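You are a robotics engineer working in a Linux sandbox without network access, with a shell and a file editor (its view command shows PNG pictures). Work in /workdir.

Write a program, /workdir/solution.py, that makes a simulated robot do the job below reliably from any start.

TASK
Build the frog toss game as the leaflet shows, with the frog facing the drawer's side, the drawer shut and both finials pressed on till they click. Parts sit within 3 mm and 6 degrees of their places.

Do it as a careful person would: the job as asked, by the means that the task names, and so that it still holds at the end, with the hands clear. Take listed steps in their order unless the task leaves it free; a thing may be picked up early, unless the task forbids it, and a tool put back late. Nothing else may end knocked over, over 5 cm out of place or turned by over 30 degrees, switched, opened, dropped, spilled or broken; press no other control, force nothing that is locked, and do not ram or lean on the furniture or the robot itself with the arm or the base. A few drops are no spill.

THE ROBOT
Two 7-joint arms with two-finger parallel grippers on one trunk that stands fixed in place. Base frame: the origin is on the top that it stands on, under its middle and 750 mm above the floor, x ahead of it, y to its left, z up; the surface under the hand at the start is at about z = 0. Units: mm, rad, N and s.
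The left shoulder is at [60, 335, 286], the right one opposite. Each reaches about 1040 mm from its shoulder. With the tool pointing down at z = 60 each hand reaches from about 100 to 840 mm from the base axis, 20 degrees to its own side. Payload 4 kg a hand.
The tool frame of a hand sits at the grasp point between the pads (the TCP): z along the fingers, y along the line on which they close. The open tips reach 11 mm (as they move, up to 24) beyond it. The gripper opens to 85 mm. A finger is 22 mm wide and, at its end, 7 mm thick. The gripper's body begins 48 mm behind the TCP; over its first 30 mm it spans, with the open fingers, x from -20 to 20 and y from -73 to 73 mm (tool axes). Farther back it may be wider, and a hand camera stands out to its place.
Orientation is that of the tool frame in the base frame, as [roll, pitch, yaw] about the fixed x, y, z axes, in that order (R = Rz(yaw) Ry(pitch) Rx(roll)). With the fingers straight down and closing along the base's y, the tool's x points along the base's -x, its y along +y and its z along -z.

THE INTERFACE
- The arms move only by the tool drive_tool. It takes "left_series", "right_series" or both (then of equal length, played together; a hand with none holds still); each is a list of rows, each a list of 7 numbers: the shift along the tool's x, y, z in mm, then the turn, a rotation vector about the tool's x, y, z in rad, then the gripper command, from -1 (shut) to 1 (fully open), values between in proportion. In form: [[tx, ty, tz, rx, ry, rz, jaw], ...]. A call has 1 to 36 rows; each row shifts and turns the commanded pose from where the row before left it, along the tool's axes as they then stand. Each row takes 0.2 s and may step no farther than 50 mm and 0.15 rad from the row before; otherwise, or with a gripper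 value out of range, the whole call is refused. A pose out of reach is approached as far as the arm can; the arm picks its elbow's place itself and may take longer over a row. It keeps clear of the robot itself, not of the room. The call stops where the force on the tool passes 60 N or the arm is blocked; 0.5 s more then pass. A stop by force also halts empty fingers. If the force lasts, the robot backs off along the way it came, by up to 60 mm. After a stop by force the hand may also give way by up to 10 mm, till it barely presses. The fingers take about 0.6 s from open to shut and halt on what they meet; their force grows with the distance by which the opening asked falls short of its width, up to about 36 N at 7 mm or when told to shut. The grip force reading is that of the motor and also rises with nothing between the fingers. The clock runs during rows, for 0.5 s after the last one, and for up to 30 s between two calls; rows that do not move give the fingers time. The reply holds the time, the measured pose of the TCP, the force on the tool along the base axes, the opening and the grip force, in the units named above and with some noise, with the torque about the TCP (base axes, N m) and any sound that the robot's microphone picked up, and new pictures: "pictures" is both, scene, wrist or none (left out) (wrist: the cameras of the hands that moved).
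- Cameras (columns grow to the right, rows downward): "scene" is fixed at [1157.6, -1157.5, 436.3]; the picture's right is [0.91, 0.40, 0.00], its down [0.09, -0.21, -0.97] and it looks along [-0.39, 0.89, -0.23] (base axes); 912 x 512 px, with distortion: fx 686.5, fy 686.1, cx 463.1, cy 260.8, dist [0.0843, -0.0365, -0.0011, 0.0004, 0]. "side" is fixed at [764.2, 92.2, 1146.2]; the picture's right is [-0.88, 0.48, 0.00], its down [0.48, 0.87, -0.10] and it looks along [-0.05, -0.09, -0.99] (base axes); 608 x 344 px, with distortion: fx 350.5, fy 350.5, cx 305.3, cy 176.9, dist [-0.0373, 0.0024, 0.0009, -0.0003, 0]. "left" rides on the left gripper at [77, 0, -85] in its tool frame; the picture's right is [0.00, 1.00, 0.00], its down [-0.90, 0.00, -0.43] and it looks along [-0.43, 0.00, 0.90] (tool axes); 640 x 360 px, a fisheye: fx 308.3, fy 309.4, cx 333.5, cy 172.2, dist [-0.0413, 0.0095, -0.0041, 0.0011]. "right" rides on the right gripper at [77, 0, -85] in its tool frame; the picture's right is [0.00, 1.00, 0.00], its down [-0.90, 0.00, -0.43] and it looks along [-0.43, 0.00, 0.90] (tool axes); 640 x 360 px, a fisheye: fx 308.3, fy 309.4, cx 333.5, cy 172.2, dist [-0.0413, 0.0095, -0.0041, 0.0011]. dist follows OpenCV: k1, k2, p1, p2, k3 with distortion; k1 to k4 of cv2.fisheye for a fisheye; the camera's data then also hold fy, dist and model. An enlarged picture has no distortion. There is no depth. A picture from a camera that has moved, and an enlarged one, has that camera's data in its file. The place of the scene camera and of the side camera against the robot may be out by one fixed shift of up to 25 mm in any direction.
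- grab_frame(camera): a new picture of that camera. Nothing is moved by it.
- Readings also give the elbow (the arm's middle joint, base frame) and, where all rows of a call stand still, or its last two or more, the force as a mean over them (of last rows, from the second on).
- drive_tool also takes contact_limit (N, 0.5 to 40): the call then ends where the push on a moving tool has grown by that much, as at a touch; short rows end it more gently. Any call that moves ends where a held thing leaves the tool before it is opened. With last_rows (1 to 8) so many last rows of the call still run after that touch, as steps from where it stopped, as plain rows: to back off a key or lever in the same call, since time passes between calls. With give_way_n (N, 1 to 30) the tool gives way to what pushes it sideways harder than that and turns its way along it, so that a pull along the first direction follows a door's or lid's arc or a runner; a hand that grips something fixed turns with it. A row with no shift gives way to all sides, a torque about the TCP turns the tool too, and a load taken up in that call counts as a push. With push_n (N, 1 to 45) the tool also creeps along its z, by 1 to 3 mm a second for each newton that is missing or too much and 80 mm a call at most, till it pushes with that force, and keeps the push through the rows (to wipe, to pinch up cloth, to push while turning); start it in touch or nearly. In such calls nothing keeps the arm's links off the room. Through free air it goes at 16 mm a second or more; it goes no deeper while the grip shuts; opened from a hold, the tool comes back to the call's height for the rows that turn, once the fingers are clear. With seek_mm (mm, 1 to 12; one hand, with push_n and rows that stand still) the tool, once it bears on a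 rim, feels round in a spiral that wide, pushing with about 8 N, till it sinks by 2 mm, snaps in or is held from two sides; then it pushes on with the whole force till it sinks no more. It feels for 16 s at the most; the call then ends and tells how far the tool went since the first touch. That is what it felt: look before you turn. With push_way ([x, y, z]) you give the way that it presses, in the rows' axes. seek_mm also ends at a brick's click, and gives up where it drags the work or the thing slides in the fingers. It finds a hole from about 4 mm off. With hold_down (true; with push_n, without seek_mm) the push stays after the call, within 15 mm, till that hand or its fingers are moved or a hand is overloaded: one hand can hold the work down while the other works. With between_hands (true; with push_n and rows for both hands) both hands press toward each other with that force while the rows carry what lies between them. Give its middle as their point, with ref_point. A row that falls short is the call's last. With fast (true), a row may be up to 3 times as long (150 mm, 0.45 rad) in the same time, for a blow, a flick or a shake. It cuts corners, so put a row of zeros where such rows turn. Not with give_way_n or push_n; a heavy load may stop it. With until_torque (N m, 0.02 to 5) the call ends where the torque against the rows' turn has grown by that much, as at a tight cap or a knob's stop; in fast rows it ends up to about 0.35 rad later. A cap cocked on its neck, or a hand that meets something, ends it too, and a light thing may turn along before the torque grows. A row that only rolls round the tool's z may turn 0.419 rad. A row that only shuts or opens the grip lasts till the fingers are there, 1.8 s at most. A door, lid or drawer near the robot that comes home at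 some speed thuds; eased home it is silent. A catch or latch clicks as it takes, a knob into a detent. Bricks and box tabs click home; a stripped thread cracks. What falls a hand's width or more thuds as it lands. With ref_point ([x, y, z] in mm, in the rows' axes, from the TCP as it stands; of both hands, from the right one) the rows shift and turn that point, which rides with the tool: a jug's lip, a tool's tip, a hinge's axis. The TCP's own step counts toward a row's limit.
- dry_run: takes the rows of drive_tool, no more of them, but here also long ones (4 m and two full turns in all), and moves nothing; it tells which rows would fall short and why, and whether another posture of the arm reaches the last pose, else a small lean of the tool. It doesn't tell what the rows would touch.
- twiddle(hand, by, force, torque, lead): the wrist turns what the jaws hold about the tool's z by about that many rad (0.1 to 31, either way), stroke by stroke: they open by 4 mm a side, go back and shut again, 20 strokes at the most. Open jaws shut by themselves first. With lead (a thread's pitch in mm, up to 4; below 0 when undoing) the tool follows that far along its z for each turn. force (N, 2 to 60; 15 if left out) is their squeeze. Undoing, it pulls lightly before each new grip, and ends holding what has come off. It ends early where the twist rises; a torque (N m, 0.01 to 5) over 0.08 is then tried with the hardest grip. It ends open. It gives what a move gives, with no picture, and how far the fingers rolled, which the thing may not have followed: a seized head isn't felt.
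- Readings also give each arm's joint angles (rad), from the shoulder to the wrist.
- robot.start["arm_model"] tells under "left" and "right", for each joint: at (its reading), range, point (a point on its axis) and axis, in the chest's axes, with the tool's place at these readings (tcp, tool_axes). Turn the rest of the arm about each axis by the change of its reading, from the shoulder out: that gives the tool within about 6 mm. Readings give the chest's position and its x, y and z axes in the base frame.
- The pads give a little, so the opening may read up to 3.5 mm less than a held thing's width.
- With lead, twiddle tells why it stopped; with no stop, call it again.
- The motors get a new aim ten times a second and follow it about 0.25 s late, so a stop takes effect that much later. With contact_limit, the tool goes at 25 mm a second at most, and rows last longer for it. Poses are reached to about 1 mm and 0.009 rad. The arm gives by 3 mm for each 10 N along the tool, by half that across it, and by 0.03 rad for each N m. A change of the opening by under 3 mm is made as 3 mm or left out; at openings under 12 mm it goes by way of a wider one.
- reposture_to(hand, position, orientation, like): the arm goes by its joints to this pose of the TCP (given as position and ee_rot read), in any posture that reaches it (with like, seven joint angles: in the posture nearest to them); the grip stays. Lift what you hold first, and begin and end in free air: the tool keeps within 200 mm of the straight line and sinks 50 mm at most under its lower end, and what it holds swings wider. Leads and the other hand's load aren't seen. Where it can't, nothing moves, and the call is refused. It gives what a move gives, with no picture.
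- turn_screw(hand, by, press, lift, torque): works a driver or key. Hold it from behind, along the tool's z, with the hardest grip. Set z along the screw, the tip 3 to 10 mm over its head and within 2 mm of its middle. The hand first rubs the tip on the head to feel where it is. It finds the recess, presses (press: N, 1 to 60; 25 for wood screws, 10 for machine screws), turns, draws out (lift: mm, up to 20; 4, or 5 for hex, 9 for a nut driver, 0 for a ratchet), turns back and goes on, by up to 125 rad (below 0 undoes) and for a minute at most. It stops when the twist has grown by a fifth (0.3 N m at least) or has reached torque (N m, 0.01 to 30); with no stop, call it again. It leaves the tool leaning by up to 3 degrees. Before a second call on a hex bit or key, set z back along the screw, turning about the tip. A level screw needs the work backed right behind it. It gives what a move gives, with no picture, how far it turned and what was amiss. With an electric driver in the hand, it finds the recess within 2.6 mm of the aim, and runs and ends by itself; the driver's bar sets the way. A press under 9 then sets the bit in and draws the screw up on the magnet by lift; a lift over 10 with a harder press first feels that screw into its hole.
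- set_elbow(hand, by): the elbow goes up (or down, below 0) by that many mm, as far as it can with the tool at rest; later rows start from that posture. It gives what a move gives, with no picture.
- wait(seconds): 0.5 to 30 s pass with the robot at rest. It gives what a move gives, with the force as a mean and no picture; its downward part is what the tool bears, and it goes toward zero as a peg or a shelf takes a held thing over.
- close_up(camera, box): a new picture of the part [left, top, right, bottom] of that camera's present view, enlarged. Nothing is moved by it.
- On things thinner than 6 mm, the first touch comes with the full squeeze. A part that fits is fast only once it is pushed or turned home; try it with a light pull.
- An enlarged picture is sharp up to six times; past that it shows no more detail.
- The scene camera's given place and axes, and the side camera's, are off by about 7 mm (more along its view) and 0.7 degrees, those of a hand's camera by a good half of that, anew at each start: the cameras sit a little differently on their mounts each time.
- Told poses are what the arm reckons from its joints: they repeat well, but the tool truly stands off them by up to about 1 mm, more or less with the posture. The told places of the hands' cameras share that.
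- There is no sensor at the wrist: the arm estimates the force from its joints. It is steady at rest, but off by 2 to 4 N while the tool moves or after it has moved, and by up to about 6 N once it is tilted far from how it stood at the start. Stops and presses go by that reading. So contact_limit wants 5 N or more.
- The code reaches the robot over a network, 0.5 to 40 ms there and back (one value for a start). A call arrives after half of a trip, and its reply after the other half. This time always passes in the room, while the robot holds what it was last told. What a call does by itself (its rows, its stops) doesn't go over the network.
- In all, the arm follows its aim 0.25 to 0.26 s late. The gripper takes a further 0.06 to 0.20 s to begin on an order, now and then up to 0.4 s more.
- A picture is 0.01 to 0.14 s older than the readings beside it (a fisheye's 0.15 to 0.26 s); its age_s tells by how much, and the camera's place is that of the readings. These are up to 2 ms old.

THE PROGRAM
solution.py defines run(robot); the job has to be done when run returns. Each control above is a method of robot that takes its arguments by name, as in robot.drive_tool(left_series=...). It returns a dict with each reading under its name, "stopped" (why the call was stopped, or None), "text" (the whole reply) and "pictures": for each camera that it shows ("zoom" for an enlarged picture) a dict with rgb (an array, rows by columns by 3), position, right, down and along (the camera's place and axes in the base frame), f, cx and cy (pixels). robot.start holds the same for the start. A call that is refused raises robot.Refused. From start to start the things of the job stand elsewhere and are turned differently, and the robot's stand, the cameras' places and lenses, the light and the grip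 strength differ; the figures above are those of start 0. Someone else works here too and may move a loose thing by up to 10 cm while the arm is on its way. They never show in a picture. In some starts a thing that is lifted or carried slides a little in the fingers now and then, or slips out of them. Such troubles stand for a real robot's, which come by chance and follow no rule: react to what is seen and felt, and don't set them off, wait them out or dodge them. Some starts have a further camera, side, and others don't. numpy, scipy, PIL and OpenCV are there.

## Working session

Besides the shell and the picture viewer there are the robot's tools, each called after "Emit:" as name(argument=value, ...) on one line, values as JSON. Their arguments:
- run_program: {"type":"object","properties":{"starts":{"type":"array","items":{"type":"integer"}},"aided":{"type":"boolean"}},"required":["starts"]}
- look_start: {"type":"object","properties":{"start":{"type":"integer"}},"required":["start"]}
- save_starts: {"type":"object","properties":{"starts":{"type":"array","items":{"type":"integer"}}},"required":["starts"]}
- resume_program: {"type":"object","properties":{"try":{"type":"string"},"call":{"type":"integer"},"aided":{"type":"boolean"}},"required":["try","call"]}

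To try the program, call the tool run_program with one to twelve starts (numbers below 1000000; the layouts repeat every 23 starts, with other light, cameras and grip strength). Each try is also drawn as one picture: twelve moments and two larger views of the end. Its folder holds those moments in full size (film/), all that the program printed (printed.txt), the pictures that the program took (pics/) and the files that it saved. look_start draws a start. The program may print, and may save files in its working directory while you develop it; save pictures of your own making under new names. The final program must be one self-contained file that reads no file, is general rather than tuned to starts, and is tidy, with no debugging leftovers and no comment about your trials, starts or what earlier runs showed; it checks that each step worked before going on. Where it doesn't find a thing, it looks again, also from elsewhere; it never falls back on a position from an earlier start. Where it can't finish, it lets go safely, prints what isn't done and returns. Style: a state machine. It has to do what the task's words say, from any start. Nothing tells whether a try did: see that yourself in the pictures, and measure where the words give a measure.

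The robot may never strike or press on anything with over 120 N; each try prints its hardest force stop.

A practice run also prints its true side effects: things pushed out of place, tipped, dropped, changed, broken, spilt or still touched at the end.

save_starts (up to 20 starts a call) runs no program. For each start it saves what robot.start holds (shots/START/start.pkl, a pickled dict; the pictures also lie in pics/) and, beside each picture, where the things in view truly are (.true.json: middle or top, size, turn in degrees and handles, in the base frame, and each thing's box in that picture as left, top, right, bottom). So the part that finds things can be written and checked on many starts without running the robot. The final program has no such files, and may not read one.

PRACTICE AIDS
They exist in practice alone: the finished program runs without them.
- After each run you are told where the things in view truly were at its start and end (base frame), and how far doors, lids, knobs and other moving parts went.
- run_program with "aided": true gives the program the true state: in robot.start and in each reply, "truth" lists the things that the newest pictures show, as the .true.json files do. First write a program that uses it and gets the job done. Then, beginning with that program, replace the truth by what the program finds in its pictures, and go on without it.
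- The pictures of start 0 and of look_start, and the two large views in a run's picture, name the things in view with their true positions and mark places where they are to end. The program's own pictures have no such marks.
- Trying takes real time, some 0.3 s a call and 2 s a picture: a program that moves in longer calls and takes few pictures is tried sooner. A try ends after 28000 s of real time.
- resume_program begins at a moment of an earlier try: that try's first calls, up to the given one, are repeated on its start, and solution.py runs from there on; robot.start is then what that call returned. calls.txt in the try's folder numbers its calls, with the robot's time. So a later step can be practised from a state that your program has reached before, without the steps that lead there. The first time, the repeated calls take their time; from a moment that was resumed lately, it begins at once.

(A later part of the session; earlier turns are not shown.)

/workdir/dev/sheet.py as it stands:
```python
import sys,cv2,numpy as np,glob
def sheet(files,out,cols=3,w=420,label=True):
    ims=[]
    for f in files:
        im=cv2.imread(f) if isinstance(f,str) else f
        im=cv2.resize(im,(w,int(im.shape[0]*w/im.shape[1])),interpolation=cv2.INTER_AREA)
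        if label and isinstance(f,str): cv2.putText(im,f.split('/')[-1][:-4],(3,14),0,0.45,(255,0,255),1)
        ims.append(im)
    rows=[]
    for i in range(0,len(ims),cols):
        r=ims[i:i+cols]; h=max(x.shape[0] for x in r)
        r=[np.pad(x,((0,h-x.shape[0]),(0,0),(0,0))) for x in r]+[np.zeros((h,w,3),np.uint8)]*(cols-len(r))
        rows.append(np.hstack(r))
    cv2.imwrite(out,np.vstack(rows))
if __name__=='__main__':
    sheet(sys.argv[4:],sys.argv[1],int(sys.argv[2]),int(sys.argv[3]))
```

```bash
cd /workdir && cat src/30_vision.py
```

```text
# --------------------------------------------------------------------------------------
# Pictures, and the matching of shapes to their edges
# --------------------------------------------------------------------------------------

class Lens:
    """The projection of a camera or of an enlarged picture."""

    def __init__(self, picture):
        self.f = np.array([picture["f"], picture.get("fy", picture["f"])])
        self.centre = np.array([picture["cx"], picture["cy"]])
        self.model, self.k = picture.get("model"), picture.get("dist")
        self.size = np.array(picture["rgb"].shape[1::-1])

    def project(self, points):
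        x, z, k = points[..., :2], points[..., 2:], self.k
        if self.model == "fisheye":
            r = np.linalg.norm(x, axis=-1, keepdims=True) + 1e-9
            t = np.arctan2(r, z)
            x = x / r * t * (1 + k[0] * t ** 2 + k[1] * t ** 4 + k[2] * t ** 6 + k[3] * t ** 8)
            return np.where(t < 0.97, x * self.f + self.centre, -1e4)
        return np.where(z > 1, np.clip(x / np.maximum(z, 1) * self.f + self.centre, -1e4, 1e4), -1e4)

    def rays(self, pixels):
        x, k = (pixels - self.centre) / self.f, self.k
        if self.model != "fisheye":
            return unit(np.concatenate([x, np.ones_like(x[..., :1])], -1))
        r = t = np.linalg.norm(x, axis=-1, keepdims=True)
        for _ in range(4):
            t = r / (1 + k[0] * t ** 2 + k[1] * t ** 4 + k[2] * t ** 6 + k[3] * t ** 8)
        return np.concatenate([unit(x) * np.sin(t), np.cos(t)], -1)

    def inside(self, pixels, margin=2):
        return ((pixels >= margin) & (pixels <= self.size - 1 - margin)).all(-1)


def told_pose(picture):
    axes = np.array([picture["right"], picture["down"], picture["along"]], float).T
    return pose(Rotation.from_matrix(axes).as_matrix(), picture["position"])


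class Joint:
    """A pose that a fit may adjust: along and about its own axes, within the given spreads."""

    def __init__(self, T, spread_mm, spread_degrees):
        self.T, self.rest = T.copy(), T.copy()
        self.spread = np.r_[np.broadcast_to(spread_mm, 3), np.radians(np.broadcast_to(spread_degrees, 3))]

    @property
    def offset(self):
        change = inv(self.rest) @ self.T
        return np.r_[change[:3, 3], rotvec(change)]

    def adjust(self, step):
        self.T = self.T @ pose(rotation(step[3:]), step[:3])


def chain_pose(chain):
    """Multiplies a chain of joints and fixed poses; also gives each joint's own pose in the base frame."""
    T, joints = np.eye(4), []
    for link in chain:
        T = T @ (link.T if isinstance(link, Joint) else link)
        if isinstance(link, Joint):
            joints.append((link, T))
    return T, joints


class View:
    """A picture, the chain of poses that leads to its camera, and the robot's own parts in it."""

    def __init__(self, picture, chain, robot_parts=()):
        self.lens, self.rgb, self.chain = Lens(picture), picture["rgb"], chain
        self.robot_parts = list(robot_parts)
        self.smooth = cv2.GaussianBlur(self.rgb, (0, 0), 0.8)

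    @property
    def T(self):
        return chain_pose(self.chain)[0]

    def project(self, points):
        return self.lens.project(apply(inv(self.T), points))

    def sample(self, pixels, image=None):
        image = self.smooth if image is None else image
        grid = pixels.reshape(len(pixels), -1, 2).astype(np.float32)
        values = cv2.remap(image, grid, None, cv2.INTER_LINEAR, borderMode=cv2.BORDER_REPLICATE)
        return values.reshape(pixels.shape[:-1] + image.shape[2:]).astype(np.float32)


class Edges:
    """The edges of a body that one view should show, and where the picture has edges near them."""

    STEPS = 41

    def __init__(self, view, body, chain, others, reach, most=260, outline_only=False):
        self.view, self.chain, self.count = view, chain, 0
        camera, shape, T = view.T, body.shape, chain_pose(chain)[0]
        eye = apply(inv(T), camera[:3, 3])
        facing = (shape.faces * (eye - shape.marks)[:, None]).sum(-1) > 0
        index = np.flatnonzero(np.where(shape.sharp, facing.any(1), facing[:, 0] != facing[:, 1]))
        index = index[view.lens.inside(view.project(apply(T, shape.marks[index])), 4)]
        index = index[np.linspace(0, len(index) - 1, min(len(index), 3 * most)).astype(int)]
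        if not len(index):
            return
        to = apply(T, shape.marks[index]) - camera[:3, 3]
        depth, ray = np.linalg.norm(to, axis=1), unit(to)
        along = shape.tangents[index] @ T[:3, :3].T
        across = np.cross(along, ray)
        upright = np.linalg.norm(across, axis=1) > 0.25
        across = unit(across)
        pixel = depth / view.lens.f[0]
        aside = np.maximum(0.45, 1.2 * pixel)[:, None] * across
        scene = [Body(shape, T)] + [b for b in others if b is not body] + view.robot_parts
        hits = cast(camera[:3, 3], unit(np.vstack([to, to - aside, to + aside])), scene)
        distance, which, colour, normal = (h.reshape(3, len(index), *h.shape[1:]) for h in hits)
        own = which[1:] == 0
        outline = own[0] != own[1]
        crease = own.all(0) & (((normal[1] * normal[2]).sum(1) < 0.6) | (colour[1] != colour[2])
                               | (np.abs(distance[1] - distance[2]) > 6 + 8 * pixel))
        covered = (~own & (distance[1:] < depth - 1)).any(0)
        wanted = outline | (crease & ((colour[1] != colour[2]) | (not outline_only)))
        keep = np.flatnonzero(upright & wanted & ~covered & (distance[0] > depth - 0.6))
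        keep = keep[np.linspace(0, len(keep) - 1, min(len(keep), most)).astype(int)]
        if len(keep) < 4:
            return
        self.count, self.index, self.marks = len(keep), index[keep], shape.marks[index[keep]]
        self.depth, self.pixel, self.colours = depth[keep], pixel[keep], colour[1:, keep]
        self.own, self.across = own[:, keep], across[keep] @ camera[:3, :3]
        self.search(to[keep] @ camera[:3, :3], along[keep] @ camera[:3, :3], reach)

    def search(self, points, along, reach):
        """Finds the three best edges on a line across each point."""
        step = np.maximum(2 * reach / (self.STEPS - 1), 0.6 * self.pixel)
        t = (np.arange(self.STEPS) - self.STEPS // 2) * step[:, None]
        line = points[:, None] + t[..., None] * self.across[:, None]
        strip = np.maximum(self.pixel, step / 2)[:, None, None] * along[:, None]
        pixels = [self.view.lens.project(line + k * strip) for k in (-1.2, 0, 1.2)]
        rgb = sum(self.view.sample(p) for p in pixels) / 3
        change = rgb[:, 2:] - rgb[:, :-2]
        tint = change - change.mean(-1, keepdims=True)
        strength = np.sqrt((change ** 2).mean(-1) + 3 * (tint ** 2).mean(-1))
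        strength *= self.view.lens.inside(pixels[1])[:, 1:-1]
        a, b, c = strength[:, :-2], strength[:, 1:-1], strength[:, 2:]
        place = t[:, 2:-2] + step[:, None] * np.clip((a - c) / (2 * (a - 2 * b + c) - 1e-9), -0.5, 0.5)
        contrast = b / (25 + rgb[:, 2:-2].mean(-1))
        worth = np.where((b > a) & (b >= c), contrast ** 2 / (contrast ** 2 + 0.06 ** 2), 0) * self.plausible(rgb)
        worth *= np.sqrt(contrast / (contrast.max(1, keepdims=True) + 1e-9))
        worth *= np.abs(place) < reach + 2 * step[:, None]
        best = np.argsort(-worth, axis=1)[:, :3]
        self.places, self.worth = np.take_along_axis(place, best, 1), np.take_along_axis(worth, best, 1)

    def plausible(self, rgb):
        return 1.0

    def measure(self, tolerance):
        """For each point: its place in the base frame, how far it is off its edge, and a weight."""
        camera = self.view.T
        points = apply(chain_pose(self.chain)[0], self.marks)
        local = apply(inv(camera), points)
        now = (local * self.across).sum(1) * self.depth / np.linalg.norm(local, axis=1)
        off = now[:, None] - self.places
        pull = self.worth * np.exp(-0.5 * (off / np.maximum(tolerance, 0.8 * self.pixel)[:, None]) ** 2)
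        total = pull.sum(1)
        return points, self.across @ camera[:3, :3].T, (pull * off).sum(1) / (total + 1e-9), total / (total + 0.15)


def normal_equations(edge_sets, joints, tolerance):
    """Rows and right-hand side of the least-squares step for the joints."""
    column = {id(j): 6 * k for k, j in enumerate(joints)}
    rows, offs = [], []
    for edges in edge_sets:
        points, across, off, weight = edges.measure(tolerance)
        J = np.zeros((edges.count, 6 * len(joints)))
        for sign, chain in ((1, edges.chain), (-1, edges.view.chain)):
            for joint, T in chain_pose(chain)[1]:
                if id(joint) in column:
                    k = column[id(joint)]
                    J[:, k:k + 3] += sign * across @ T[:3, :3]
                    J[:, k + 3:k + 6] += sign * np.cross(points - T[:3, 3], across) @ T[:3, :3]
        noise = np.hypot(0.5 * tolerance + 0.1, 0.7 * edges.pixel) * np.sqrt(1 + edges.count / 60)
        scale = np.sqrt(weight) / noise
        rows.append(J * scale[:, None])
        offs.append(off * scale)
    rows.append(np.diag(np.concatenate([1 / j.spread for j in joints])))
    offs.append(np.concatenate([j.offset / j.spread for j in joints]))
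    return np.vstack(rows), np.concatenate(offs)


def fit(views, targets, joints, others=(), reaches=(4.0, 2.0, 1.0), **options):
    """Adjusts the joints till the targets' edges lie on those in the pictures.

    Each target is a body and the chain that gives its pose. Returns, for each target, the share of
    its expected edges that were found.
    """
    edge_sets = []
    for reach in reaches:
        scene = [b for b, _ in targets] + [b for b in others if all(b is not t for t, _ in targets)]
        for body, chain in targets:
            body.T = chain_pose(chain)[0]
        edge_sets = [Edges(view, body, chain, scene, reach, **options) for view in views for body, chain in targets]
        edge_sets = [e for e in edge_sets if e.count]
        for tolerance in np.array([0.7, 0.5, 0.35, 0.25, 0.25]) * reach:
            if joints:
                J, off = normal_equations(edge_sets, joints, tolerance)
                step = np.linalg.solve(J.T @ J, -J.T @ off)
                for k, joint in enumerate(joints):
                    joint.adjust(step[6 * k:6 * k + 6])
    shares = []
    for body, chain in targets:
        body.T = chain_pose(chain)[0]
        found = [e.measure(0.4)[3] for e in edge_sets if e.chain is chain]
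        shares.append(float(np.concatenate(found).mean()) / 0.87 if found else 0.0)
    fit.last = edge_sets
    return shares
```

```bash
cd /workdir && cat src/40_robot.py src/50_space.py
```

```text
# --------------------------------------------------------------------------------------
# The robot
# --------------------------------------------------------------------------------------

UPPER_ARM, FOREARM, HAND = 420.8, 314.4, 309.5
DOWN = pose(np.diag([-1.0, 1.0, -1.0]))
OPEN = 85.0
ROW_MM, ROW_DEGREES = 48.0, 8.3


def finger_tip(width):
    """How far the finger tips reach beyond the tool's centre at this opening."""
    return np.sqrt(57.5 ** 2 - (width / 2 - 5.5) ** 2) - 33


class Gripper:
    """The hand's shape at one opening, with fine and coarse sets of spheres that cover it."""

    def __init__(self, width):
        inner, tip, knuckle = width / 2, finger_tip(width), -66 - 23 * width / OPEN

        def link(side, half_x, *joints):
            return Solid(np.vstack([corners(half_x, span(side, y - r, y + r), (z - r, z + r))
                                    for y, z, r in joints]), DARK)

        pads, links = [], []
        for s in SIDES:
            pads += [box(11, span(s, inner, inner + 7), (tip - 37.5, tip), DARK),
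                     box(7.5, span(s, inner + 7, inner + 13.5), (tip - 42, tip - 6.5), DARK)]
            follower, coupler = (inner + 7.5, tip - 43.5, 5), (inner + 25.5, tip - 50, 5.5)
            links += [link(s, 14, follower, coupler), link(s, 14, coupler, (61, knuckle, 6)),
                      link(s, 14, (61, knuckle, 6), (30, -88, 6)), link(s, 19.5, follower, (13.2, -81, 5))]
        body = [Solid(np.vstack([corners(16, 20, (-52, -48)), corners(20, 43, (-101, -84))]), DARK),
                box((-56, -30), 13, (-122, -84), DARK), lathe([(38, -145), (38, -101)], DARK, sides=10),
                box((-46, 70), 46, (-162, -144), DARK), lathe([(48, -HAND - 45), (48, -162)], WHITE, sides=10)]
        camera = [box((64, 100), 14, (-116, -82), DARK), box((30, 80), 14, (-144, -105), DARK)]
        self.shape, self.seen_from_own_camera = Shape(pads + links + body + camera, 1e3), Shape(pads + links, 1e3)
        self.fine = np.vstack([cover(pads, 4, 0), cover(links, 7, 2), cover(body[:4] + camera, 14, 5), wrist_spheres()])
        self.coarse = np.vstack([cover(pads + links, 24, 0), cover(body[:4] + camera, 30, 3), wrist_spheres()])


def cover(solids, spacing, radius):
    """Spheres (x, y, z, radius) along the edges of some solids."""
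    points = [np.linspace(s.points[a], s.points[b], int(np.linalg.norm(s.points[a] - s.points[b]) / spacing) + 2)
              for s in solids for a, b in s.edges[:, :2]]
    points = np.vstack(points)
    points = points[np.unique(np.rint(points / (0.6 * spacing)), axis=0, return_index=True)[1]]
    return np.c_[points, np.full(len(points), float(radius))]


def wrist_spheres():
    return np.array([(0, 0, z, 56.0) for z in (-195, -235, -275, -HAND)])


@functools.lru_cache(maxsize=None)
def gripper(width):
    return Gripper(width)


def posture(side, T, swivel=15.0):
    """For tool poses (..., 4, 4): joint angles with the elbow up, the elbow's place, and the
    margin in rad that the joints have left."""
    R, shoulder = T[..., :3, :3], np.array([60, 330 * side, 286])
    line = T[..., :3, 3] - HAND * R[..., 2] - shoulder
    reach, ahead = np.linalg.norm(line, axis=-1), unit(line)
    up = unit(EZ - ahead * ahead[..., 2:])
    bulge = np.cos(np.radians(swivel)) * up + side * np.sin(np.radians(swivel)) * np.cross(up, ahead)
    foot = np.minimum((UPPER_ARM ** 2 - FOREARM ** 2 + reach ** 2) / (2 * reach), UPPER_ARM)[..., None]
    upper = foot * ahead + np.sqrt(UPPER_ARM ** 2 - foot ** 2) * bulge
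    fore, hinge = unit(line - upper), np.cross(bulge, ahead)
    wrist = np.stack([np.cross(hinge, fore), hinge, fore], -2) @ (R * [-1, -1, 1])
    level = unit(np.cross(EZ, upper))
    q = np.stack([-side * np.arctan2(upper[..., 1], upper[..., 0]), np.arccos(upper[..., 2] / UPPER_ARM),
                  side * np.arctan2((np.cross(level, hinge) * unit(upper)).sum(-1), (level * hinge).sum(-1)),
                  np.arccos(np.clip((unit(upper) * fore).sum(-1), -1, 1)),
                  side * np.arctan2(wrist[..., 1, 2], wrist[..., 0, 2]), np.arccos(np.clip(wrist[..., 2, 2], -1, 1)),
                  side * np.arctan2(wrist[..., 2, 1], -wrist[..., 2, 0])], -1)
    margin = np.min([(722 - reach) / 100, 2.45 - q[..., 3], 2.4 - np.abs(q[..., 4]), q[..., 5] - 0.2,
                     1.98 - q[..., 5], 2.9 - np.abs(q[..., 6]), (upper[..., 2] - 20) / 100], axis=0)
    return q, shoulder + upper, margin


def sweep(A, B, shares, whole_turns=0):
    """Tool poses on the straight way from A to B; the tool may roll the long way round."""
    lean = aligning(A[:3, 2], B[:3, 2])
    left = (lean @ A)[:3, :3].T @ B[:3, :3]
    roll = np.arctan2(left[1, 0], left[0, 0]) + 2 * np.pi * whole_turns
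    shares = np.asarray(shares, float)[:, None]
    poses = np.tile(np.eye(4), (len(shares), 1, 1))
    poses[:, :3, :3] = (Rotation.from_rotvec(shares * rotvec(lean)).as_matrix() @ A[:3, :3]
                        @ Rotation.from_rotvec(shares * roll * EZ).as_matrix())
    poses[:, :3, 3] = A[:3, 3] + shares * (B[:3, 3] - A[:3, 3])
    return poses


class Leg:
    """A straight stretch of the tool's way."""

    def __init__(self, A, B, whole_turns=0):
        self.A, self.B, self.whole_turns = A, B, whole_turns
        self.mm = np.linalg.norm(B[:3, 3] - A[:3, 3])
        steps = self.at(np.linspace(0, 1, 9))
        self.degrees = 8 * max(apart(steps[k], steps[k + 1])[1] for k in (0, 4, 7))
        self.rows = max(self.mm / ROW_MM, self.degrees / ROW_DEGREES)

    def at(self, shares):
        return sweep(self.A, self.B, shares, self.whole_turns)

    def samples(self, mm, degrees):
        return self.at(np.linspace(0, 1, int(max(self.mm / mm, self.degrees / degrees)) + 2))

    def steps(self, speed=1.0):
        """The poses at the ends of its rows, slow at both ends."""
        for count in itertools.count(1):
            k = np.arange(count)
            pace = np.minimum(1, np.minimum(k + 0.8, count - k - 0.4) / 1.7)
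            if pace.sum() * speed >= self.rows:
                return list(self.at(np.cumsum(pace) / pace.sum()))


class Arm:
    """One arm: what it was told, what it reads, its camera, and what it holds."""

    def __init__(self, robot, name, side):
        self.robot, self.name, self.side = robot, name, side
        self.read(robot.start)
        self.aim, self.opening = self.T, OPEN
        picture = robot.start["pictures"][name]
        self.lens, self.camera = Lens(picture), inv(self.T) @ told_pose(picture)
        self.mount = Joint(np.eye(4), 4.0, 0.5)
        self.load, self.grip = None, None

    def read(self, reply):
        reading = lambda key: np.array(reply[f"{self.name}_{key}"], float)
        self.T = pose(Rotation.from_euler("xyz", reading("ee_rot")).as_matrix(), reading("position"))
        self.joints, self.elbow = reading("joint angles"), reading("elbow")
        self.force, self.width = reading("ft_force"), float(reading("gripper_width"))

    @property
    def gripper(self):
        return gripper(int(round(np.clip(self.width, 0, OPEN))))

    @property
    def eye(self):
        """The camera's pose in the tool's frame."""
        return self.camera @ self.mount.T

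    def rows(self, poses):
        jaw, rows = float(np.clip(2 * self.opening / OPEN - 1, -1, 1)), []
        for A, B in zip([self.aim] + poses, poses):
            step = inv(A) @ B
            rows.append([*map(float, step[:3, 3]), *map(float, rotvec(step)), jaw])
        return rows

    def arrived(self, reply, poses):
        """Takes in the reply to rows that were to lead through these poses."""
        self.read(reply)
        mm, degrees = apart(poses[-1], self.T)
        lost = reply["stopped"] or mm > 12 or degrees > 4
        self.aim = self.T if lost else poses[-1]
        if self.load:
            self.load.T = self.T @ self.grip
        return not lost

    def follow(self, poses, **options):
        """Leads the tool through the poses; tells whether it got to the end."""
        self.heard = ""
        for k in range(0, len(poses), 36):
            some = poses[k:k + 36]
            reply = self.robot.drive_tool(**{f"{self.name}_series": self.rows(some)}, **options)
            self.heard += reply["text"]
            self.stopped = reply["stopped"]
            if not self.arrived(reply, some):
                return False
        return True

    def straight(self, goal, speed=1.0, rest=0, **options):
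        return self.follow(Leg(self.aim, goal).steps(speed) + [goal] * rest, **options)

    def set_opening(self, width):
        self.opening = width
        return self.follow([self.aim])

    def view(self, picture, wobble=None, others=()):
        """A view from this hand's camera; the wobble stands for what the arm doesn't know of its pose."""
        tool = self.T
        wobble = wobble or Joint(np.eye(4), 0.5, 0.06)
        view = View(picture, [tool, wobble, self.camera, self.mount],
                    [Body(self.gripper.seen_from_own_camera, tool)] + [Body(a.gripper.shape, a.T) for a in others])
        view.arm, view.tool, view.wobble = self, tool, wobble
        return view

    def zoom(self, point, size):
        """An enlarged picture of about this many mm round a point, or None if that is out of view."""
        local = apply(inv(self.T @ self.eye), point)
        middle = self.lens.project(local)
        half = np.clip(self.lens.f[0] * np.arctan(size / 2 / np.linalg.norm(local)), 53, self.lens.size[1] / 2 - 1)
        if not self.lens.inside(middle, -half / 2):
            return None
        middle = np.clip(middle, half, self.lens.size - half)
        frame = [int(round(v)) for v in (*(middle - half), *(middle + half))]
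        return self.robot.close_up(camera=self.name, box=frame)["pictures"]["zoom"]


# --------------------------------------------------------------------------------------
# Free space: clear ways for a hand, and places from which its camera sees a thing
# --------------------------------------------------------------------------------------

def spread(poses, spheres):
    """The spheres (x, y, z, radius) of a frame at each of its poses, in one list."""
    poses = np.asarray(poses).reshape(-1, 4, 4)
    centres = np.einsum("kij,nj->kni", poses[:, :3, :3], spheres[:, :3]) + poses[:, None, :3, 3]
    return np.c_[centres.reshape(-1, 3), np.tile(spheres[:, 3], len(poses))]


def gaps(spheres, bodies, enough, table=True):
    """How far each sphere is from the bodies and the table, up to enough."""
    centres, radii = spheres[:, :3], spheres[:, 3]
    result = np.minimum(centres[:, 2] - radii, enough) if table else np.full(len(spheres), float(enough))
    for body in bodies:
        local, shape = apply(inv(body.T), centres), body.shape
        near = np.flatnonzero(np.maximum(shape.low - local, local - shape.high).max(1) < radii + enough)
        if len(near):
            distance = shape.clearance(local[near], radii[near].max() + enough)
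            result[near] = np.minimum(result[near], distance - radii[near])
    return result


def limb_spheres(elbow, T):
    wrist = T[..., :3, 3] - HAND * T[..., :3, 2]
    centres = np.linspace(wrist, elbow, 6).reshape(-1, 3)
    return np.c_[centres, np.full(len(centres), 60.0)]


class Space:
    """What one arm has to keep clear of: the table, the things on it and the other arm."""

    def __init__(self, arm, other, bodies):
        self.arm, self.other = arm, other
        self.bodies = [b for b in bodies if b is not arm.load]
        self.other_hand = Body(other.gripper.shape, other.T)
        self.other_limb = limb_spheres(other.elbow, other.T)
        self.spheres = arm.gripper.coarse
        if arm.load:
            self.spheres = np.vstack([self.spheres, spread(arm.grip, cover(arm.load.shape.solids, 14, 0))])

    def clear(self, poses, margins):
        """Whether the hand and its load keep these margins at these poses, and the arm can take them."""
        poses = np.asarray(poses).reshape(-1, 4, 4)
        joints, elbows, slack = posture(self.arm.side, poses)
        if slack.min() < -0.12 or (len(poses) > 1 and np.abs(np.diff(joints[:, 4:], axis=0)).max() > 1.0):
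            return False
        spheres, limb = spread(poses, self.spheres), limb_spheres(elbows, poses)
        wanted = np.repeat(np.broadcast_to(margins, len(poses)), len(self.spheres))
        if (gaps(spheres, self.bodies, wanted.max() + 1) < wanted).any():
            return False
        large = np.vstack([spheres[spheres[:, 3] > 30], limb])
        between_limbs = np.linalg.norm(large[:, None, :3] - self.other_limb[None, :, :3], axis=-1)
        return (between_limbs.min() > 150 and gaps(limb, self.bodies, 21).min() > 20
                and gaps(np.vstack([spheres, limb]), [self.other_hand], 31, table=False).min() > 30)

    def raised(self, T, height):
        """The pose at another height, drawn toward the shoulder as far as its reach demands."""
        T = moved(T, (height - T[2, 3]) * EZ)
        line = T[:3, 3] - HAND * T[:3, 2] - (60, 330 * self.arm.side, 286)
        level = np.hypot(line[0], line[1])
        limit = np.sqrt(max(705 ** 2 - line[2] ** 2, 1)) - 0.5 * max(line[2] - 330, 0)
        return moved(T, -max(level - limit, 0) * unit(line * [1, 1, 0]))

    def leg(self, A, B):
        """The straight leg from A to B that keeps the wrist within its range."""
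        roll = posture(self.arm.side, np.array([A, B]))[0][:, 6]
        short = Leg(A, B)
        steps = posture(self.arm.side, short.samples(60, 30))[0][:, 6]
        wraps = round((np.unwrap(steps)[-1] - roll[1]) / (2 * np.pi))
        return Leg(A, B, -self.arm.side * wraps) if wraps else short

    def route(self, goal, start=None):
        """The legs of a clear way to the goal, or None."""
        start = self.arm.aim if start is None else start
        level = max(start[2, 3], goal[2, 3])
        ways = [[]]
        for height in level + np.array([0, 45, 90, 140, 200, 260]):
            if height < 430:
                up, over = self.raised(start, height), self.raised(goal, height)
                ways += [[over], [up], [up, over]]
        home = moved(turn(EZ, 120 * self.arm.side) @ DOWN, (470, 300 * self.arm.side, 360))
        ways.append([self.raised(start, max(level, 330)), home, self.raised(goal, max(level, 330))])
        for stops in ways:
            stops = [start] + stops + [goal]
            legs = [self.leg(A, B) for A, B in zip(stops, stops[1:]) if max(apart(A, B)) > 0.01]
            if all(self.leg_is_clear(leg, start, goal) for leg in legs):
                return legs
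        return None

    def leg_is_clear(self, leg, start, goal):
        poses = leg.samples(22, 9)
        from_end = np.min([np.linalg.norm(poses[:, :3, 3] - T[:3, 3], axis=1)
                           + 60 * np.linalg.norm(poses[:, :3, :3] - T[:3, :3], axis=(1, 2)) for T in (start, goal)], axis=0)
        return self.clear(poses, np.clip(0.3 * from_end - 3, -3, 22))

    def vantages(self, point, distances, elevations, near=None):
        """Tool poses whose camera looks at the point, with their lines of sight and the seconds it takes to get there."""
        arm, near = self.arm, self.arm.aim if near is None else near
        azimuth, elevation, distance, yaw = (g.ravel() for g in np.meshgrid(
            np.radians(np.arange(0, 360, 20)), np.radians(elevations), distances, np.arange(0, 360, 24)))
        sight = -np.c_[np.cos(azimuth) * np.cos(elevation), np.sin(azimuth) * np.cos(elevation), np.sin(elevation)]
        level = Rotation.from_euler("z", yaw + heading(near), degrees=True).as_matrix() @ DOWN[:3, :3]
        local = np.einsum("kji,kj->ki", level, sight)
        forward = np.clip(np.arctan2(-local[:, 0], local[:, 2]), *np.radians([8, 21]))
        aside = np.clip(np.arcsin(local[:, 1]), *np.radians([-32, 32]))
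        usable = np.c_[-np.sin(forward) * np.cos(aside), np.sin(aside), np.cos(forward) * np.cos(aside)]
        axis = np.cross(usable, local)
        lean = np.arcsin(np.linalg.norm(axis, axis=1))
        poses = np.tile(np.eye(4), (len(sight), 1, 1))
        poses[:, :3, :3] = level @ Rotation.from_rotvec(unit(axis) * lean[:, None]).as_matrix()
        poses[:, :3, 3] = point - sight * distance[:, None] - poses[:, :3, :3] @ arm.camera[:3, 3]
        joints, _, slack = posture(arm.side, poses)
        roll = np.abs(joints[:, 6] - posture(arm.side, near)[0][6]) + np.linalg.norm(poses[:, :3, 2] - near[:3, 2], axis=1) / 2
        seconds = np.maximum(np.linalg.norm(poses[:, :3, 3] - near[:3, 3], axis=1) / 230, roll / 0.7)
        keep = (slack > 0.05) & (lean < np.radians(48)) & ((usable * local).sum(1) > 0)
        return poses[keep], sight[keep], (seconds + lean)[keep]

    def seen_share(self, T, points, hidden_by):
        """The share of the points that the camera sees with the tool at T."""
        origin = (T @ self.arm.camera)[:3, 3]
        distance = cast(origin, unit(points - origin), hidden_by + [self.other_hand])[0]
        return np.mean(distance > np.linalg.norm(points - origin, axis=1) - 3)
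```

```bash
cd /workdir && cat dev/hook.py dev/t2.py dev/dv.py dev/build.sh
```

```text
# ---- development only ----
import time as _time, pickle as _pickle
np.set_printoptions(precision=2, suppress=True, linewidth=170)
_log = open("log.txt", "w")
_clock = [0.0, 0]
def log(*a):
    print(f"[{_clock[0]:6.1f} #{_clock[1]}]", *a, file=_log, flush=True)
class Spy:
    def __init__(self, robot):
        self._r = robot; self.start = robot.start; self.Refused = robot.Refused; self.truth = {}; self.n = 0
    def __getattr__(self, name):
        f = getattr(self._r, name)
        def call(**k):
            r = f(**k); _clock[1] += 1
            _clock[0] = r.get("clock", _clock[0])
            if r.get("stopped"): log("STOP", name, r["stopped"])
            extra = [l for l in r["text"].split("\n") if not l.startswith(("left_", "right_", "chest", "clock")) and "joints allow" not in l and l.strip()]
            if extra and name not in ("close_up", "grab_frame") and not r.get("stopped"): log("TEXT", name, " | ".join(extra)[:300])
            elif extra and r.get("stopped") and len(extra) > 1: log("TEXT", name, " | ".join(extra[1:])[:300])
            return r
        return call
def run(robot):
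    robot=Spy(robot)
    L,R=Arm(robot,'left',1),Arm(robot,'right',-1); arms=(L,R)
    shots=[]
    def keep(tag,arm,pic):
        if pic is not None:
            p=dict(pic); p['rgb']=cv2.imencode('.png',pic['rgb'])[1]; shots.append((tag,arm.name,arm.T.copy(),arm.width,p))
    def both(goals,**k):
        ps=[sum((leg.steps() for leg in g),[]) for g in goals]; n=max(map(len,ps))+3
        ps=[p+[p[-1]]*(n-len(p)) for p in ps]
        for i in range(0,n,36):
            r=robot.drive_tool(left_series=L.rows(ps[0][i:i+36]),right_series=R.rows(ps[1][i:i+36]),**(k if i+36>=n else {}))
            for a,p in zip(arms,ps):
                if not a.arrived(r,p[i:i+36]): log('LOST',a.name)
        return r
    def state(a):
        q,e,m=posture(a.side,a.T); log(a.name,a.T[:3,3],'q',a.joints,'model',q,'elbow',a.elbow-e,round(float(m),2))
    for a in arms: keep('start',a,robot.start['pictures'][a.name])
    both([[Leg(a.aim,moved(turn(EZ,25*a.side)@DOWN,(420,300*a.side,390)))] for a in arms])
    for a in arms:
        q,e,m=posture(a.side,a.T); state(a)
        if a.joints[1]<0:
            r=robot.reposture_to(hand=a.name,position=list(a.T[:3,3]),orientation=list(Rotation.from_matrix(a.T[:3,:3]).as_euler('xyz')),like=list(q))
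            a.read(r); a.aim=a.T; state(a)
    for x,y,z,yaw in ((340,450,385,35),(590,450,360,35),(540,190,365,90),(560,220,365,165),(430,430,385,250)):
        r=both([[Space(a,b,[]).leg(a.aim,moved(turn(EZ,yaw*a.side)@DOWN,(x,y*a.side,z)))] for a,b in (arms,arms[::-1])],pictures='wrist')
        for a in arms:
            keep('survey',a,r['pictures'][a.name]); state(a); log((inv(a.T)@told_pose(r['pictures'][a.name]))[:3,3])
    truth=robot.start['truth']; truth=truth['things'] if isinstance(truth,dict) else truth
    bodies=[]
    for t in truth:
        sx,sy,_=t['size']
        if t['tilt']>1: sx=sy=max(t['size'])
        bodies.append(Body(Shape([box(sx/2,sy/2,(0,t['foot_top_z'][1]),RED)],1e3),shift(*t['centre'][:2])@turn(EZ,t['yaw']),t['name']))
    bodies.append(Body(Shape([box((100,300),600,(0,255),WHITE)],1e3),np.eye(4),'leaflet'))
    def inspect(a,b,tag,point,size,n,dist,elev,own=None):
        used=[]
        for k in range(n):
            t0=_time.process_time()
            sp=Space(a,b,bodies); poses,sight,sec=sp.vantages(point,dist,elev)
            nov=np.degrees(np.arccos(np.clip(sight@np.array(used).T,-1,1))).min(1) if used else 0
            for i in np.argsort(sec-np.minimum(nov,55)/7)[:200]:
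                if sp.clear(poses[i],25) and sp.seen_share(poses[i],point+corners(8,8,(0,8)),[x for x in bodies if x is not own])>0.7:
                    legs=sp.route(poses[i])
                    if legs: break
            else: log('no vantage',tag); return
            t1=_time.process_time()-t0
            ok=a.follow(sum((l.steps() for l in legs),[])+[poses[i]]*2); used.append(sight[i])
            log(tag,'sight',sight[i],'legs',len(legs),'plan',round(t1,2),ok); state(a)
            keep(tag,a,a.zoom(point,size))
    def park(a,b):
        legs=Space(a,b,bodies).route(moved(turn(EZ,140*a.side)@DOWN,(450,480*a.side,330))); a.follow(sum((l.steps() for l in legs),[]))
    for a,b in (arms,arms[::-1]):
        for k,(t,bd) in enumerate(zip(truth,bodies)):
            c=np.array(t['centre'],float)
            if 'cabinet' in t['name']: inspect(a,b,f'cabinet{k}',c+[0,0,18],330,3,[330],[50,65],bd)
        for k,(t,bd) in enumerate(zip(truth,bodies)):
            c=np.array(t['centre'],float)
            if t['name'] in (('short post',) if a is L else ('brass bridge','brass frog','finial','paddle wheel')):
                inspect(a,b,t['name']+str(k),c+np.random.randn(3)*4,130,3 if 'wheel' not in t['name'] else 2,[230,290],[42,55,70],bd)
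        park(a,b)
    _pickle.dump(dict(shots=shots,truth=truth,camera={a.name:a.camera for a in arms}),open('shots.pkl','wb'))
import sys,glob,json,os,time,pickle,re
sys.path.insert(0,'/workdir/dev')
import numpy as np, cv2
np.set_printoptions(precision=2,suppress=True,linewidth=170)
for _f in sorted(glob.glob('/workdir/src/*.py')):
    exec(compile(open(_f).read(),_f,'exec'),globals())
from sheet import sheet
def load(f):
    f=f.replace('.png','').replace('.json','')
    c=json.load(open(f+'.json'))
    for k in ('position','right','down','along','dist'):
        if k in c: c[k]=np.array(c[k],float)
    c['rgb']=cv2.imread(f+'.png')[...,::-1].copy(); c['name']=f
    return c
def last(): return sorted(glob.glob('/workdir/runs/*'))[-1]
def run_dir(n): return glob.glob(f'/workdir/runs/{n:03d}_*')[0]
def draw(view,bodies,others=(),scale=1,col=(255,0,255),crop=None,size=None):
    im=view.rgb[...,::-1].copy(); o=np.zeros(2); 
    if crop is not None:
        uv=view.project(np.vstack([b.vertices for b in bodies])); lo=uv.min(0); hi=uv.max(0); c=(lo+hi)/2; r=(hi-lo).max()/2*crop
        o=c-r; scale=size/(2*r)
        im=cv2.warpAffine(im,np.array([[scale,0,-o[0]*scale],[0,scale,-o[1]*scale]]),(size,size))
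    elif scale!=1: im=cv2.warpAffine(im,np.array([[scale,0,0],[0,scale,0.]]),(int(im.shape[1]*scale),int(im.shape[0]*scale)))
    for b in bodies:
        e=Edges(view,b,[b.T],list(bodies)+list(others),1.0,most=900)
        if not e.count: continue
        for p in (view.project(apply(b.T,e.marks))-o)*scale: cv2.circle(im,(int(round(p[0]*4)),int(round(p[1]*4))),4,col,-1,cv2.LINE_AA,2)
    return im
def hand_views(run,nums,mount,wobble=(0.5,0.08)):
    """views of zoom pictures of one hand; pictures from the same place share a wobble joint"""
    vs=[];js=[];prev=None
    for n in nums:
        fs=glob.glob(f'{run_dir(run)}/pics/{n:03d}_*.png')
        if not fs: continue
        c=load(fs[0]); T=told_pose(c)
        if prev is None or apart(prev,T)[0]>5: js.append(Joint(np.eye(4),*wobble))
        prev=T; v=View(c,[T,js[-1],mount]); v.name=n; vs.append(v)
    return vs,js
def fit_dims(views,targets,joints,dims,free,others=(),reaches=(3,2,1,1),prior=2.0,**opt):
    """targets: (builder(dims)->Shape, chain)"""
    d0=dict(dims)
    for reach in reaches:
      for tol in (0.6*reach,0.3*reach):
        bodies=[Body(b(dims),chain_pose(ch)[0]) for b,ch in targets]
        es=[];owner=[]
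        for v in views:
            for k,(b,ch) in enumerate(targets):
                e=Edges(v,bodies[k],ch,bodies+list(others),reach,**opt)
                if e.count: es.append(e); owner.append(k)
        dV=[[(b({**dims,f:dims[f]+0.01}).vertices-bodies[k].shape.vertices)/0.01 for f in free] for k,(b,ch) in enumerate(targets)]
        tot=np.zeros(len(free))
        dM=[]
        for e,k in zip(es,owner):
            s=bodies[k].shape; en=s.ends[e.index]; sh=s.share[e.index]
            dM.append(np.array([d[en[:,0]]*(1-sh)+d[en[:,1]]*sh for d in dV[k]]).reshape(len(free),e.count,3))
        for it in range(3):
            J,off=normal_equations(es,joints,tol)
            D=[]
            for e,m in zip(es,dM):
                pts,ac,o,w=e.measure(tol); R=chain_pose(e.chain)[0][:3,:3]
                sc=np.sqrt(w)/(np.hypot(0.5*tol+0.1,0.7*e.pixel)*np.sqrt(1+e.count/60))
                D.append(((m@R.T)*ac).sum(-1).T*sc[:,None])
            D=np.vstack(D+[np.zeros((6*len(joints),len(free)))])
            A=np.block([[J,D],[np.zeros((len(free),J.shape[1])),np.eye(len(free))/prior]])
            r=np.r_[off,[(dims[f]-d0[f])/prior for f in free]]
            H=A.T@A; st=np.linalg.solve(H,-A.T@r)
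            for k,j in enumerate(joints): j.adjust(st[6*k:6*k+6])
            sd=st[6*len(joints):]
            for f,x in zip(free,sd): dims[f]+=x
            for e,m in zip(es,dM): e.marks=e.marks+np.tensordot(sd,m,1)
    sig=np.sqrt(np.diag(np.linalg.inv(H)))[6*len(joints):]
    print(' '.join(f'{f}={dims[f]:.2f}({s:.2f})' for f,s in zip(free,sig)))
    w=np.concatenate([e.measure(0.3)[3] for e in es]); o=np.concatenate([e.measure(0.3)[2] for e in es])
    print('found',w.mean().round(2),'rms',np.sqrt((w*o*o).sum()/w.sum()).round(3))
    return [Body(b(dims),chain_pose(ch)[0]) for b,ch in targets]
def show(T): return f'{T[:3,3]} rot {np.degrees(rotvec(T))} head {heading(T):.2f} tilt {angle(T[:3,2],EZ):.2f}'
def off(j): o=j.offset; return np.r_[o[:3],np.degrees(o[3:])]
def shots(run):
    d=pickle.load(open(run+'/shots.pkl','rb'))
    for s in d['shots']: s[4]['rgb']=cv2.imdecode(s[4]['rgb'],1)
    return d
RUNS={int(r.split('start')[1]):r for r in sorted(glob.glob('/workdir/runs/016_*')+glob.glob('/workdir/runs/017_*'))}
RUNS=dict(sorted(RUNS.items()))
class FakeArm(Arm):
    def __init__(s,name,camera):
        s.name=name; s.side=1 if name=='left' else -1; s.camera=camera; s.mount=Joint(np.eye(4),4.0,0.5); s.load=None; s.width=85
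def make_views(d,use_tcp=False):
    arms={n:FakeArm(n,c) for n,c in d['camera'].items()}; vs=[]
    for tag,n,T,w,p in d['shots']:
        a=arms[n]; a.width=w; a.T=T; v=a.view(p); v.tag=tag
        if use_tcp: v.chain[0]=T
        vs.append(v)
    return arms,vs
def truth_pose(t,dx=0,dy=0,z=0,dyaw=0): return shift(*t['centre'][:2],z)@turn(EZ,t['yaw']+dyaw)@shift(dx,dy)

KIND={'frog game cabinet':'cabinet','token drawer':'drawer','brass frog':'frog','paddle wheel':'wheel','brass bridge':'bridge'}
def true_bodies(truth,loose=True):
    B=[]; first=True
    for t in truth:
        k=KIND.get(t['name'],t['name']); S=SHAPES[k]
        if t['tilt']>2 and k!='wheel': continue
        R=turn(EZ,t['yaw']+180*(k=='side fence'))@turn(EX,15 if k=='wheel' else 0)
        T=shift(*t['centre'])@R@shift(*-S.middle)
        if k=='cabinet': T[2,3]=0
        if loose or k not in('frog','bridge','finial','short post'): B.append(Body(S,T,k))
        if k=='wheel': B.append(Body(SHAPES['brass tray'],truth_pose(t),'brass tray'))
        if k=='tall post' and first: first=False; B.append(Body(SHAPES['wood tray'],truth_pose(t,dyaw=-90),'wood tray'))
    return B
def calibrated(r):
    d=shots(r); arms,vs=make_views(d); B=true_bodies(d['truth']); sv=[v for v in vs if v.tag in('survey',) or v.tag.startswith('cab')]
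    ms=[a.mount for a in arms.values()]; c=B[0]; C=Joint(c.T,(8,8,.3),(.02,.02,3))
    fit(sv,[(c,[C])],[C]+ms,B,reaches=(10,6,3)); fit(sv,[(c,[C])],[C]+ms+[v.wobble for v in sv],B,reaches=(2,))
    return d,arms,vs,B
#!/bin/bash
# build.sh [extra dev files]: src + hooks -> solution.py
cd /workdir; cat src/*.py "$@" > solution.py; python3 -m py_compile solution.py
```

View /workdir/start0/pics/000_scene.png

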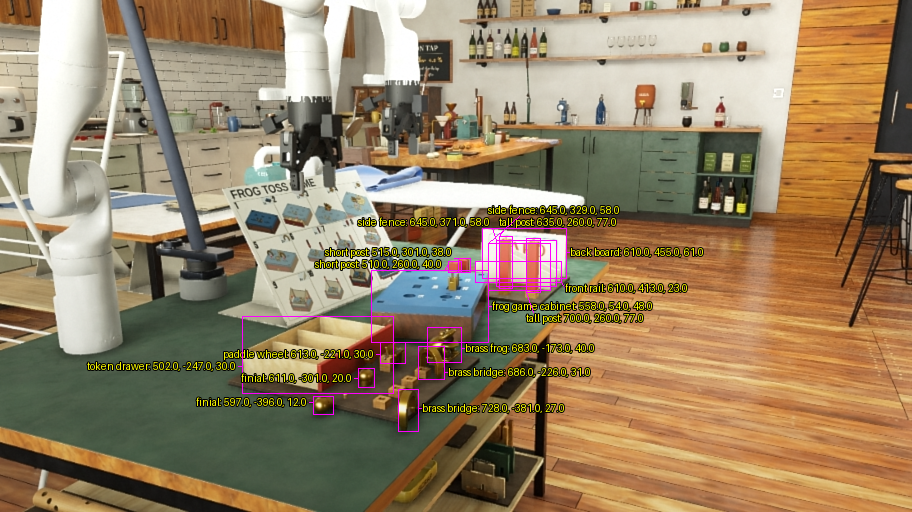

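```bash
cd /workdir && cat dev/sheet.py dev/mos.py; head -60 alltruth.txt; ls view | head -80; ls runs
```

```text
import sys,cv2,numpy as np,glob
def sheet(files,out,cols=3,w=420,label=True):
    ims=[]
    for f in files:
        im=cv2.imread(f) if isinstance(f,str) else f
        im=cv2.resize(im,(w,int(im.shape[0]*w/im.shape[1])),interpolation=cv2.INTER_AREA)
        if label and isinstance(f,str): cv2.putText(im,f.split('/')[-1][:-4],(3,14),0,0.45,(255,0,255),1)
        ims.append(im)
    rows=[]
    for i in range(0,len(ims),cols):
        r=ims[i:i+cols]; h=max(x.shape[0] for x in r)
        r=[np.pad(x,((0,h-x.shape[0]),(0,0),(0,0))) for x in r]+[np.zeros((h,w,3),np.uint8)]*(cols-len(r))
        rows.append(np.hstack(r))
    cv2.imwrite(out,np.vstack(rows))
if __name__=='__main__':
    sheet(sys.argv[4:],sys.argv[1],int(sys.argv[2]),int(sys.argv[3]))
from dv import *
ims=[]
for s,r in RUNS.items():
    d=shots(r); X,Y=np.meshgrid(np.arange(1000,-50,-3.),np.arange(750,-750,-3.),indexing='ij'); P=np.stack([X,Y,0*X+8],-1)
    st=[]
    for tag,arm,T,w,p in d['shots']:
        if tag not in('survey','start'): continue
        v=View(p,[told_pose(p)]); uv=v.project(P); im=v.sample(uv); ok=v.lens.inside(uv)&((uv[...,1]<215)|(np.abs(uv[...,0]-333)<70))&(np.abs(uv[...,0]-333)<290)
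        st.append(np.where(ok[...,None],im,np.nan))
    im=np.nan_to_num(np.nanmedian(st,0)).astype(np.uint8)[...,::-1].copy(); cv2.putText(im,str(s),(5,25),0,0.9,(255,0,255),2)
    for x in range(0,1001,200): cv2.line(im,(0,(1000-x)//3),(8,(1000-x)//3),(255,255,255))
    for y in (330,-330): cv2.circle(im,((750-y)//3,940//3),15,(255,0,255))
    ims.append(im)
sheet(ims,'/workdir/view/a.png',4,480)
== 0 ['scene', 'right', 'left', 'side'] [420.0, 185.0, 327.7] [431.0, -161.5, 295.8] [-0.1, -0.1, 285.7] [ 1157.6 -1157.5   436.3]
   back board [610.0, 455.0, 61.0] [221.0, 6.0, 106.0] 180.0 0 [8.0, 114.0] 
   brass bridge [686.0, -226.0, 31.0] [51.0, 12.0, 46.0] 155.0 0 [8.0, 55.0] 
   brass bridge [728.0, -381.0, 27.0] [51.0, 12.0, 46.0] -81.0 11 [0.0, 55.0] 
   brass frog [683.0, -173.0, 40.0] [46.0, 58.0, 58.0] 88.0 0 [11.0, 70.0] 
   finial [597.0, -396.0, 12.0] [24.0, 24.0, 24.0] -4.0 82 [-2.0, 25.0] 
   finial [611.0, -301.0, 20.0] [24.0, 24.0, 24.0] 88.0 0 [8.0, 32.0] 
   frog game cabinet [558.0, 54.0, 48.0] [260.0, 190.0, 96.0] 105.0 0 [0.0, 96.0] 
   front rail [610.0, 413.0, 23.0] [221.0, 6.0, 30.0] 180.0 0 [8.0, 38.0] 
   paddle wheel [613.0, -221.0, 30.0] [52.0, 32.0, 32.0] 88.0 15 [11.0, 50.0] 
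   short post [510.0, 260.0, 40.0] [22.0, 22.0, 60.0] 90.0 0 [10.0, 70.0] 
   short post [515.0, 301.0, 38.0] [22.0, 22.0, 60.0] 5.0 0 [8.0, 68.0] 
   side fence [645.0, 329.0, 58.0] [151.0, 6.0, 100.0] 180.0 0 [8.0, 108.0] 
   side fence [645.0, 371.0, 58.0] [151.0, 6.0, 100.0] 180.0 0 [8.0, 108.0] 
   tall post [635.0, 260.0, 77.0] [22.0, 22.0, 133.0] 90.0 0 [10.0, 143.0] 
   tall post [700.0, 260.0, 77.0] [22.0, 22.0, 133.0] 90.0 0 [10.0, 143.0] 
   token drawer [502.0, -247.0, 30.0] [210.0, 183.0, 44.0] 88.0 0 [8.0, 52.0] 
== 1 ['scene', 'right', 'left', 'side'] [352.0, 133.6, 373.5] [377.9, -262.6, 376.2] [-0.1, -0.0, 285.8] [1116.7 -703.9  407.4]
   back board [577.0, 404.0, 61.0] [221.0, 6.0, 106.0] 175.0 0 [8.0, 114.0] 
   brass bridge [587.0, -375.0, 31.0] [51.0, 12.0, 46.0] -30.0 0 [8.0, 55.0] 
   brass bridge [688.0, -274.0, 23.0] [51.0, 12.0, 46.0] 98.0 0 [0.0, 47.0] 
   brass frog [633.0, -225.0, 40.0] [46.0, 58.0, 58.0] 90.0 0 [11.0, 70.0] 
   finial [665.0, -335.0, 20.0] [24.0, 24.0, 24.0] 41.0 0 [8.0, 32.0] 
   finial [677.0, -446.0, 12.0] [24.0, 24.0, 24.0] -18.0 0 [0.0, 24.0] 
   frog game cabinet [457.0, -11.0, 48.0] [260.0, 190.0, 96.0] 148.0 0 [0.0, 96.0] 
   front rail [573.0, 363.0, 23.0] [221.0, 6.0, 30.0] 175.0 0 [8.0, 38.0] 
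   paddle wheel [564.0, -275.0, 30.0] [52.0, 32.0, 32.0] 90.0 15 [11.0, 50.0] 
   short post [427.0, 305.0, 38.0] [22.0, 22.0, 60.0] 135.0 0 [8.0, 68.0] 
   short post [560.0, 119.0, 11.0] [22.0, 22.0, 60.0] 52.0 90 [0.0, 22.0] 
   side fence [601.0, 276.0, 58.0] [151.0, 6.0, 100.0] 175.0 0 [8.0, 108.0] 
   side fence [604.0, 318.0, 58.0] [151.0, 6.0, 100.0] 175.0 0 [8.0, 108.0] 
   tall post [584.0, 208.0, 77.0] [22.0, 22.0, 133.0] 85.0 0 [10.0, 143.0] 
   tall post [649.0, 202.0, 77.0] [22.0, 22.0, 133.0] 85.0 0 [10.0, 143.0] 
   token drawer [454.0, -305.0, 30.0] [210.0, 183.0, 44.0] 90.0 0 [8.0, 52.0] 
== 2 ['scene', 'right', 'left', 'side'] [424.1, 177.4, 297.1] [424.9, -176.1, 365.8] [0.1, 0.0, 285.8] [1166.6  688.4  421.1]
   back board [552.0, 420.0, 61.0] [221.0, 6.0, 106.0] 180.0 0 [8.0, 114.0] 
   brass bridge [635.0, -332.0, 31.0] [51.0, 12.0, 46.0] -67.0 0 [8.0, 55.0] 
   brass bridge [644.0, -415.0, 27.0] [51.0, 12.0, 46.0] 133.0 11 [0.0, 55.0] 
   brass frog [631.0, -196.0, 37.0] [46.0, 58.0, 58.0] 17.0 0 [8.0, 67.0] 
   finial [586.0, -432.0, 20.0] [24.0, 24.0, 24.0] -162.0 0 [8.0, 32.0] 
   finial [634.0, -281.0, 20.0] [24.0, 24.0, 24.0] 85.0 0 [8.0, 32.0] 
   frog game cabinet [461.0, 22.0, 48.0] [260.0, 190.0, 96.0] 10.0 0 [0.0, 96.0] 
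   front rail [552.0, 378.0, 23.0] [221.0, 6.0, 30.0] 180.0 0 [8.0, 38.0] 
   paddle wheel [529.0, -271.0, 30.0] [52.0, 32.0, 32.0] 88.0 15 [11.0, 50.0] 
   short post [441.0, 352.0, 38.0] [22.0, 22.0, 60.0] 83.0 0 [8.0, 68.0] 
   short post [480.0, 284.0, 38.0] [22.0, 22.0, 60.0] -78.0 0 [8.0, 68.0] 
   side fence [586.0, 294.0, 58.0] [151.0, 6.0, 100.0] 180.0 0 [8.0, 108.0] 
   side fence [586.0, 336.0, 58.0] [151.0, 6.0, 100.0] 180.0 0 [8.0, 108.0] 
   tall post [575.0, 225.0, 77.0] [22.0, 22.0, 133.0] 90.0 0 [10.0, 143.0] 
   tall post [640.0, 224.0, 77.0] [22.0, 22.0, 133.0] 90.0 0 [10.0, 143.0] 
   token drawer [418.0, -297.0, 30.0] [210.0, 183.0, 44.0] 88.0 0 [8.0, 52.0] 
== 3 ['scene', 'right', 'left', 'side'] [359.5, 111.1, 373.1] [479.9, -254.2, 297.8] [-0.0, 0.0, 285.8] [1417.7  576.7  370.2]
   back board [586.0, 444.0, 61.0] [221.0, 6.0, 106.0] 177.0 0 [8.0, 114.0] 
   brass bridge [672.0, -254.0, 34.0] [51.0, 12.0, 46.0] 90.0 0 [11.0, 58.0] 
   brass bridge [693.0, -393.0, 27.0] [51.0, 12.0, 46.0] 66.0 11 [0.0, 55.0] 
   brass frog [749.0, -180.0, 30.0] [46.0, 58.0, 58.0] -27.0 35 [-7.0, 67.0] 
   finial [598.0, -397.0, 12.0] [24.0, 24.0, 24.0] 107.0 0 [0.0, 24.0] 
   finial [715.0, -244.0, 20.0] [24.0, 24.0, 24.0] -104.0 0 [8.0, 32.0] 
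   frog game cabinet [597.0, 57.0, 48.0] [260.0, 190.0, 96.0] -14.0 0 [0.0, 96.0] 
   front rail [584.0, 402.0, 23.0] [221.0, 6.0, 30.0] 177.0 0 [8.0, 38.0] 
a.png
b.png
colours.pkl
003_start5
004_start0
005_start0
006_start0
007_start0
008_start0
009_start0
010_start1
011_start0
012_start2
013_start2
014_start0
015_start0
015_start1
015_start2
015_start3
015_start4
015_start5
016_start1
016_start6
017_start15
017_start17
017_start18
017_start19
017_start20
017_start3
017_start8
017_start9
```

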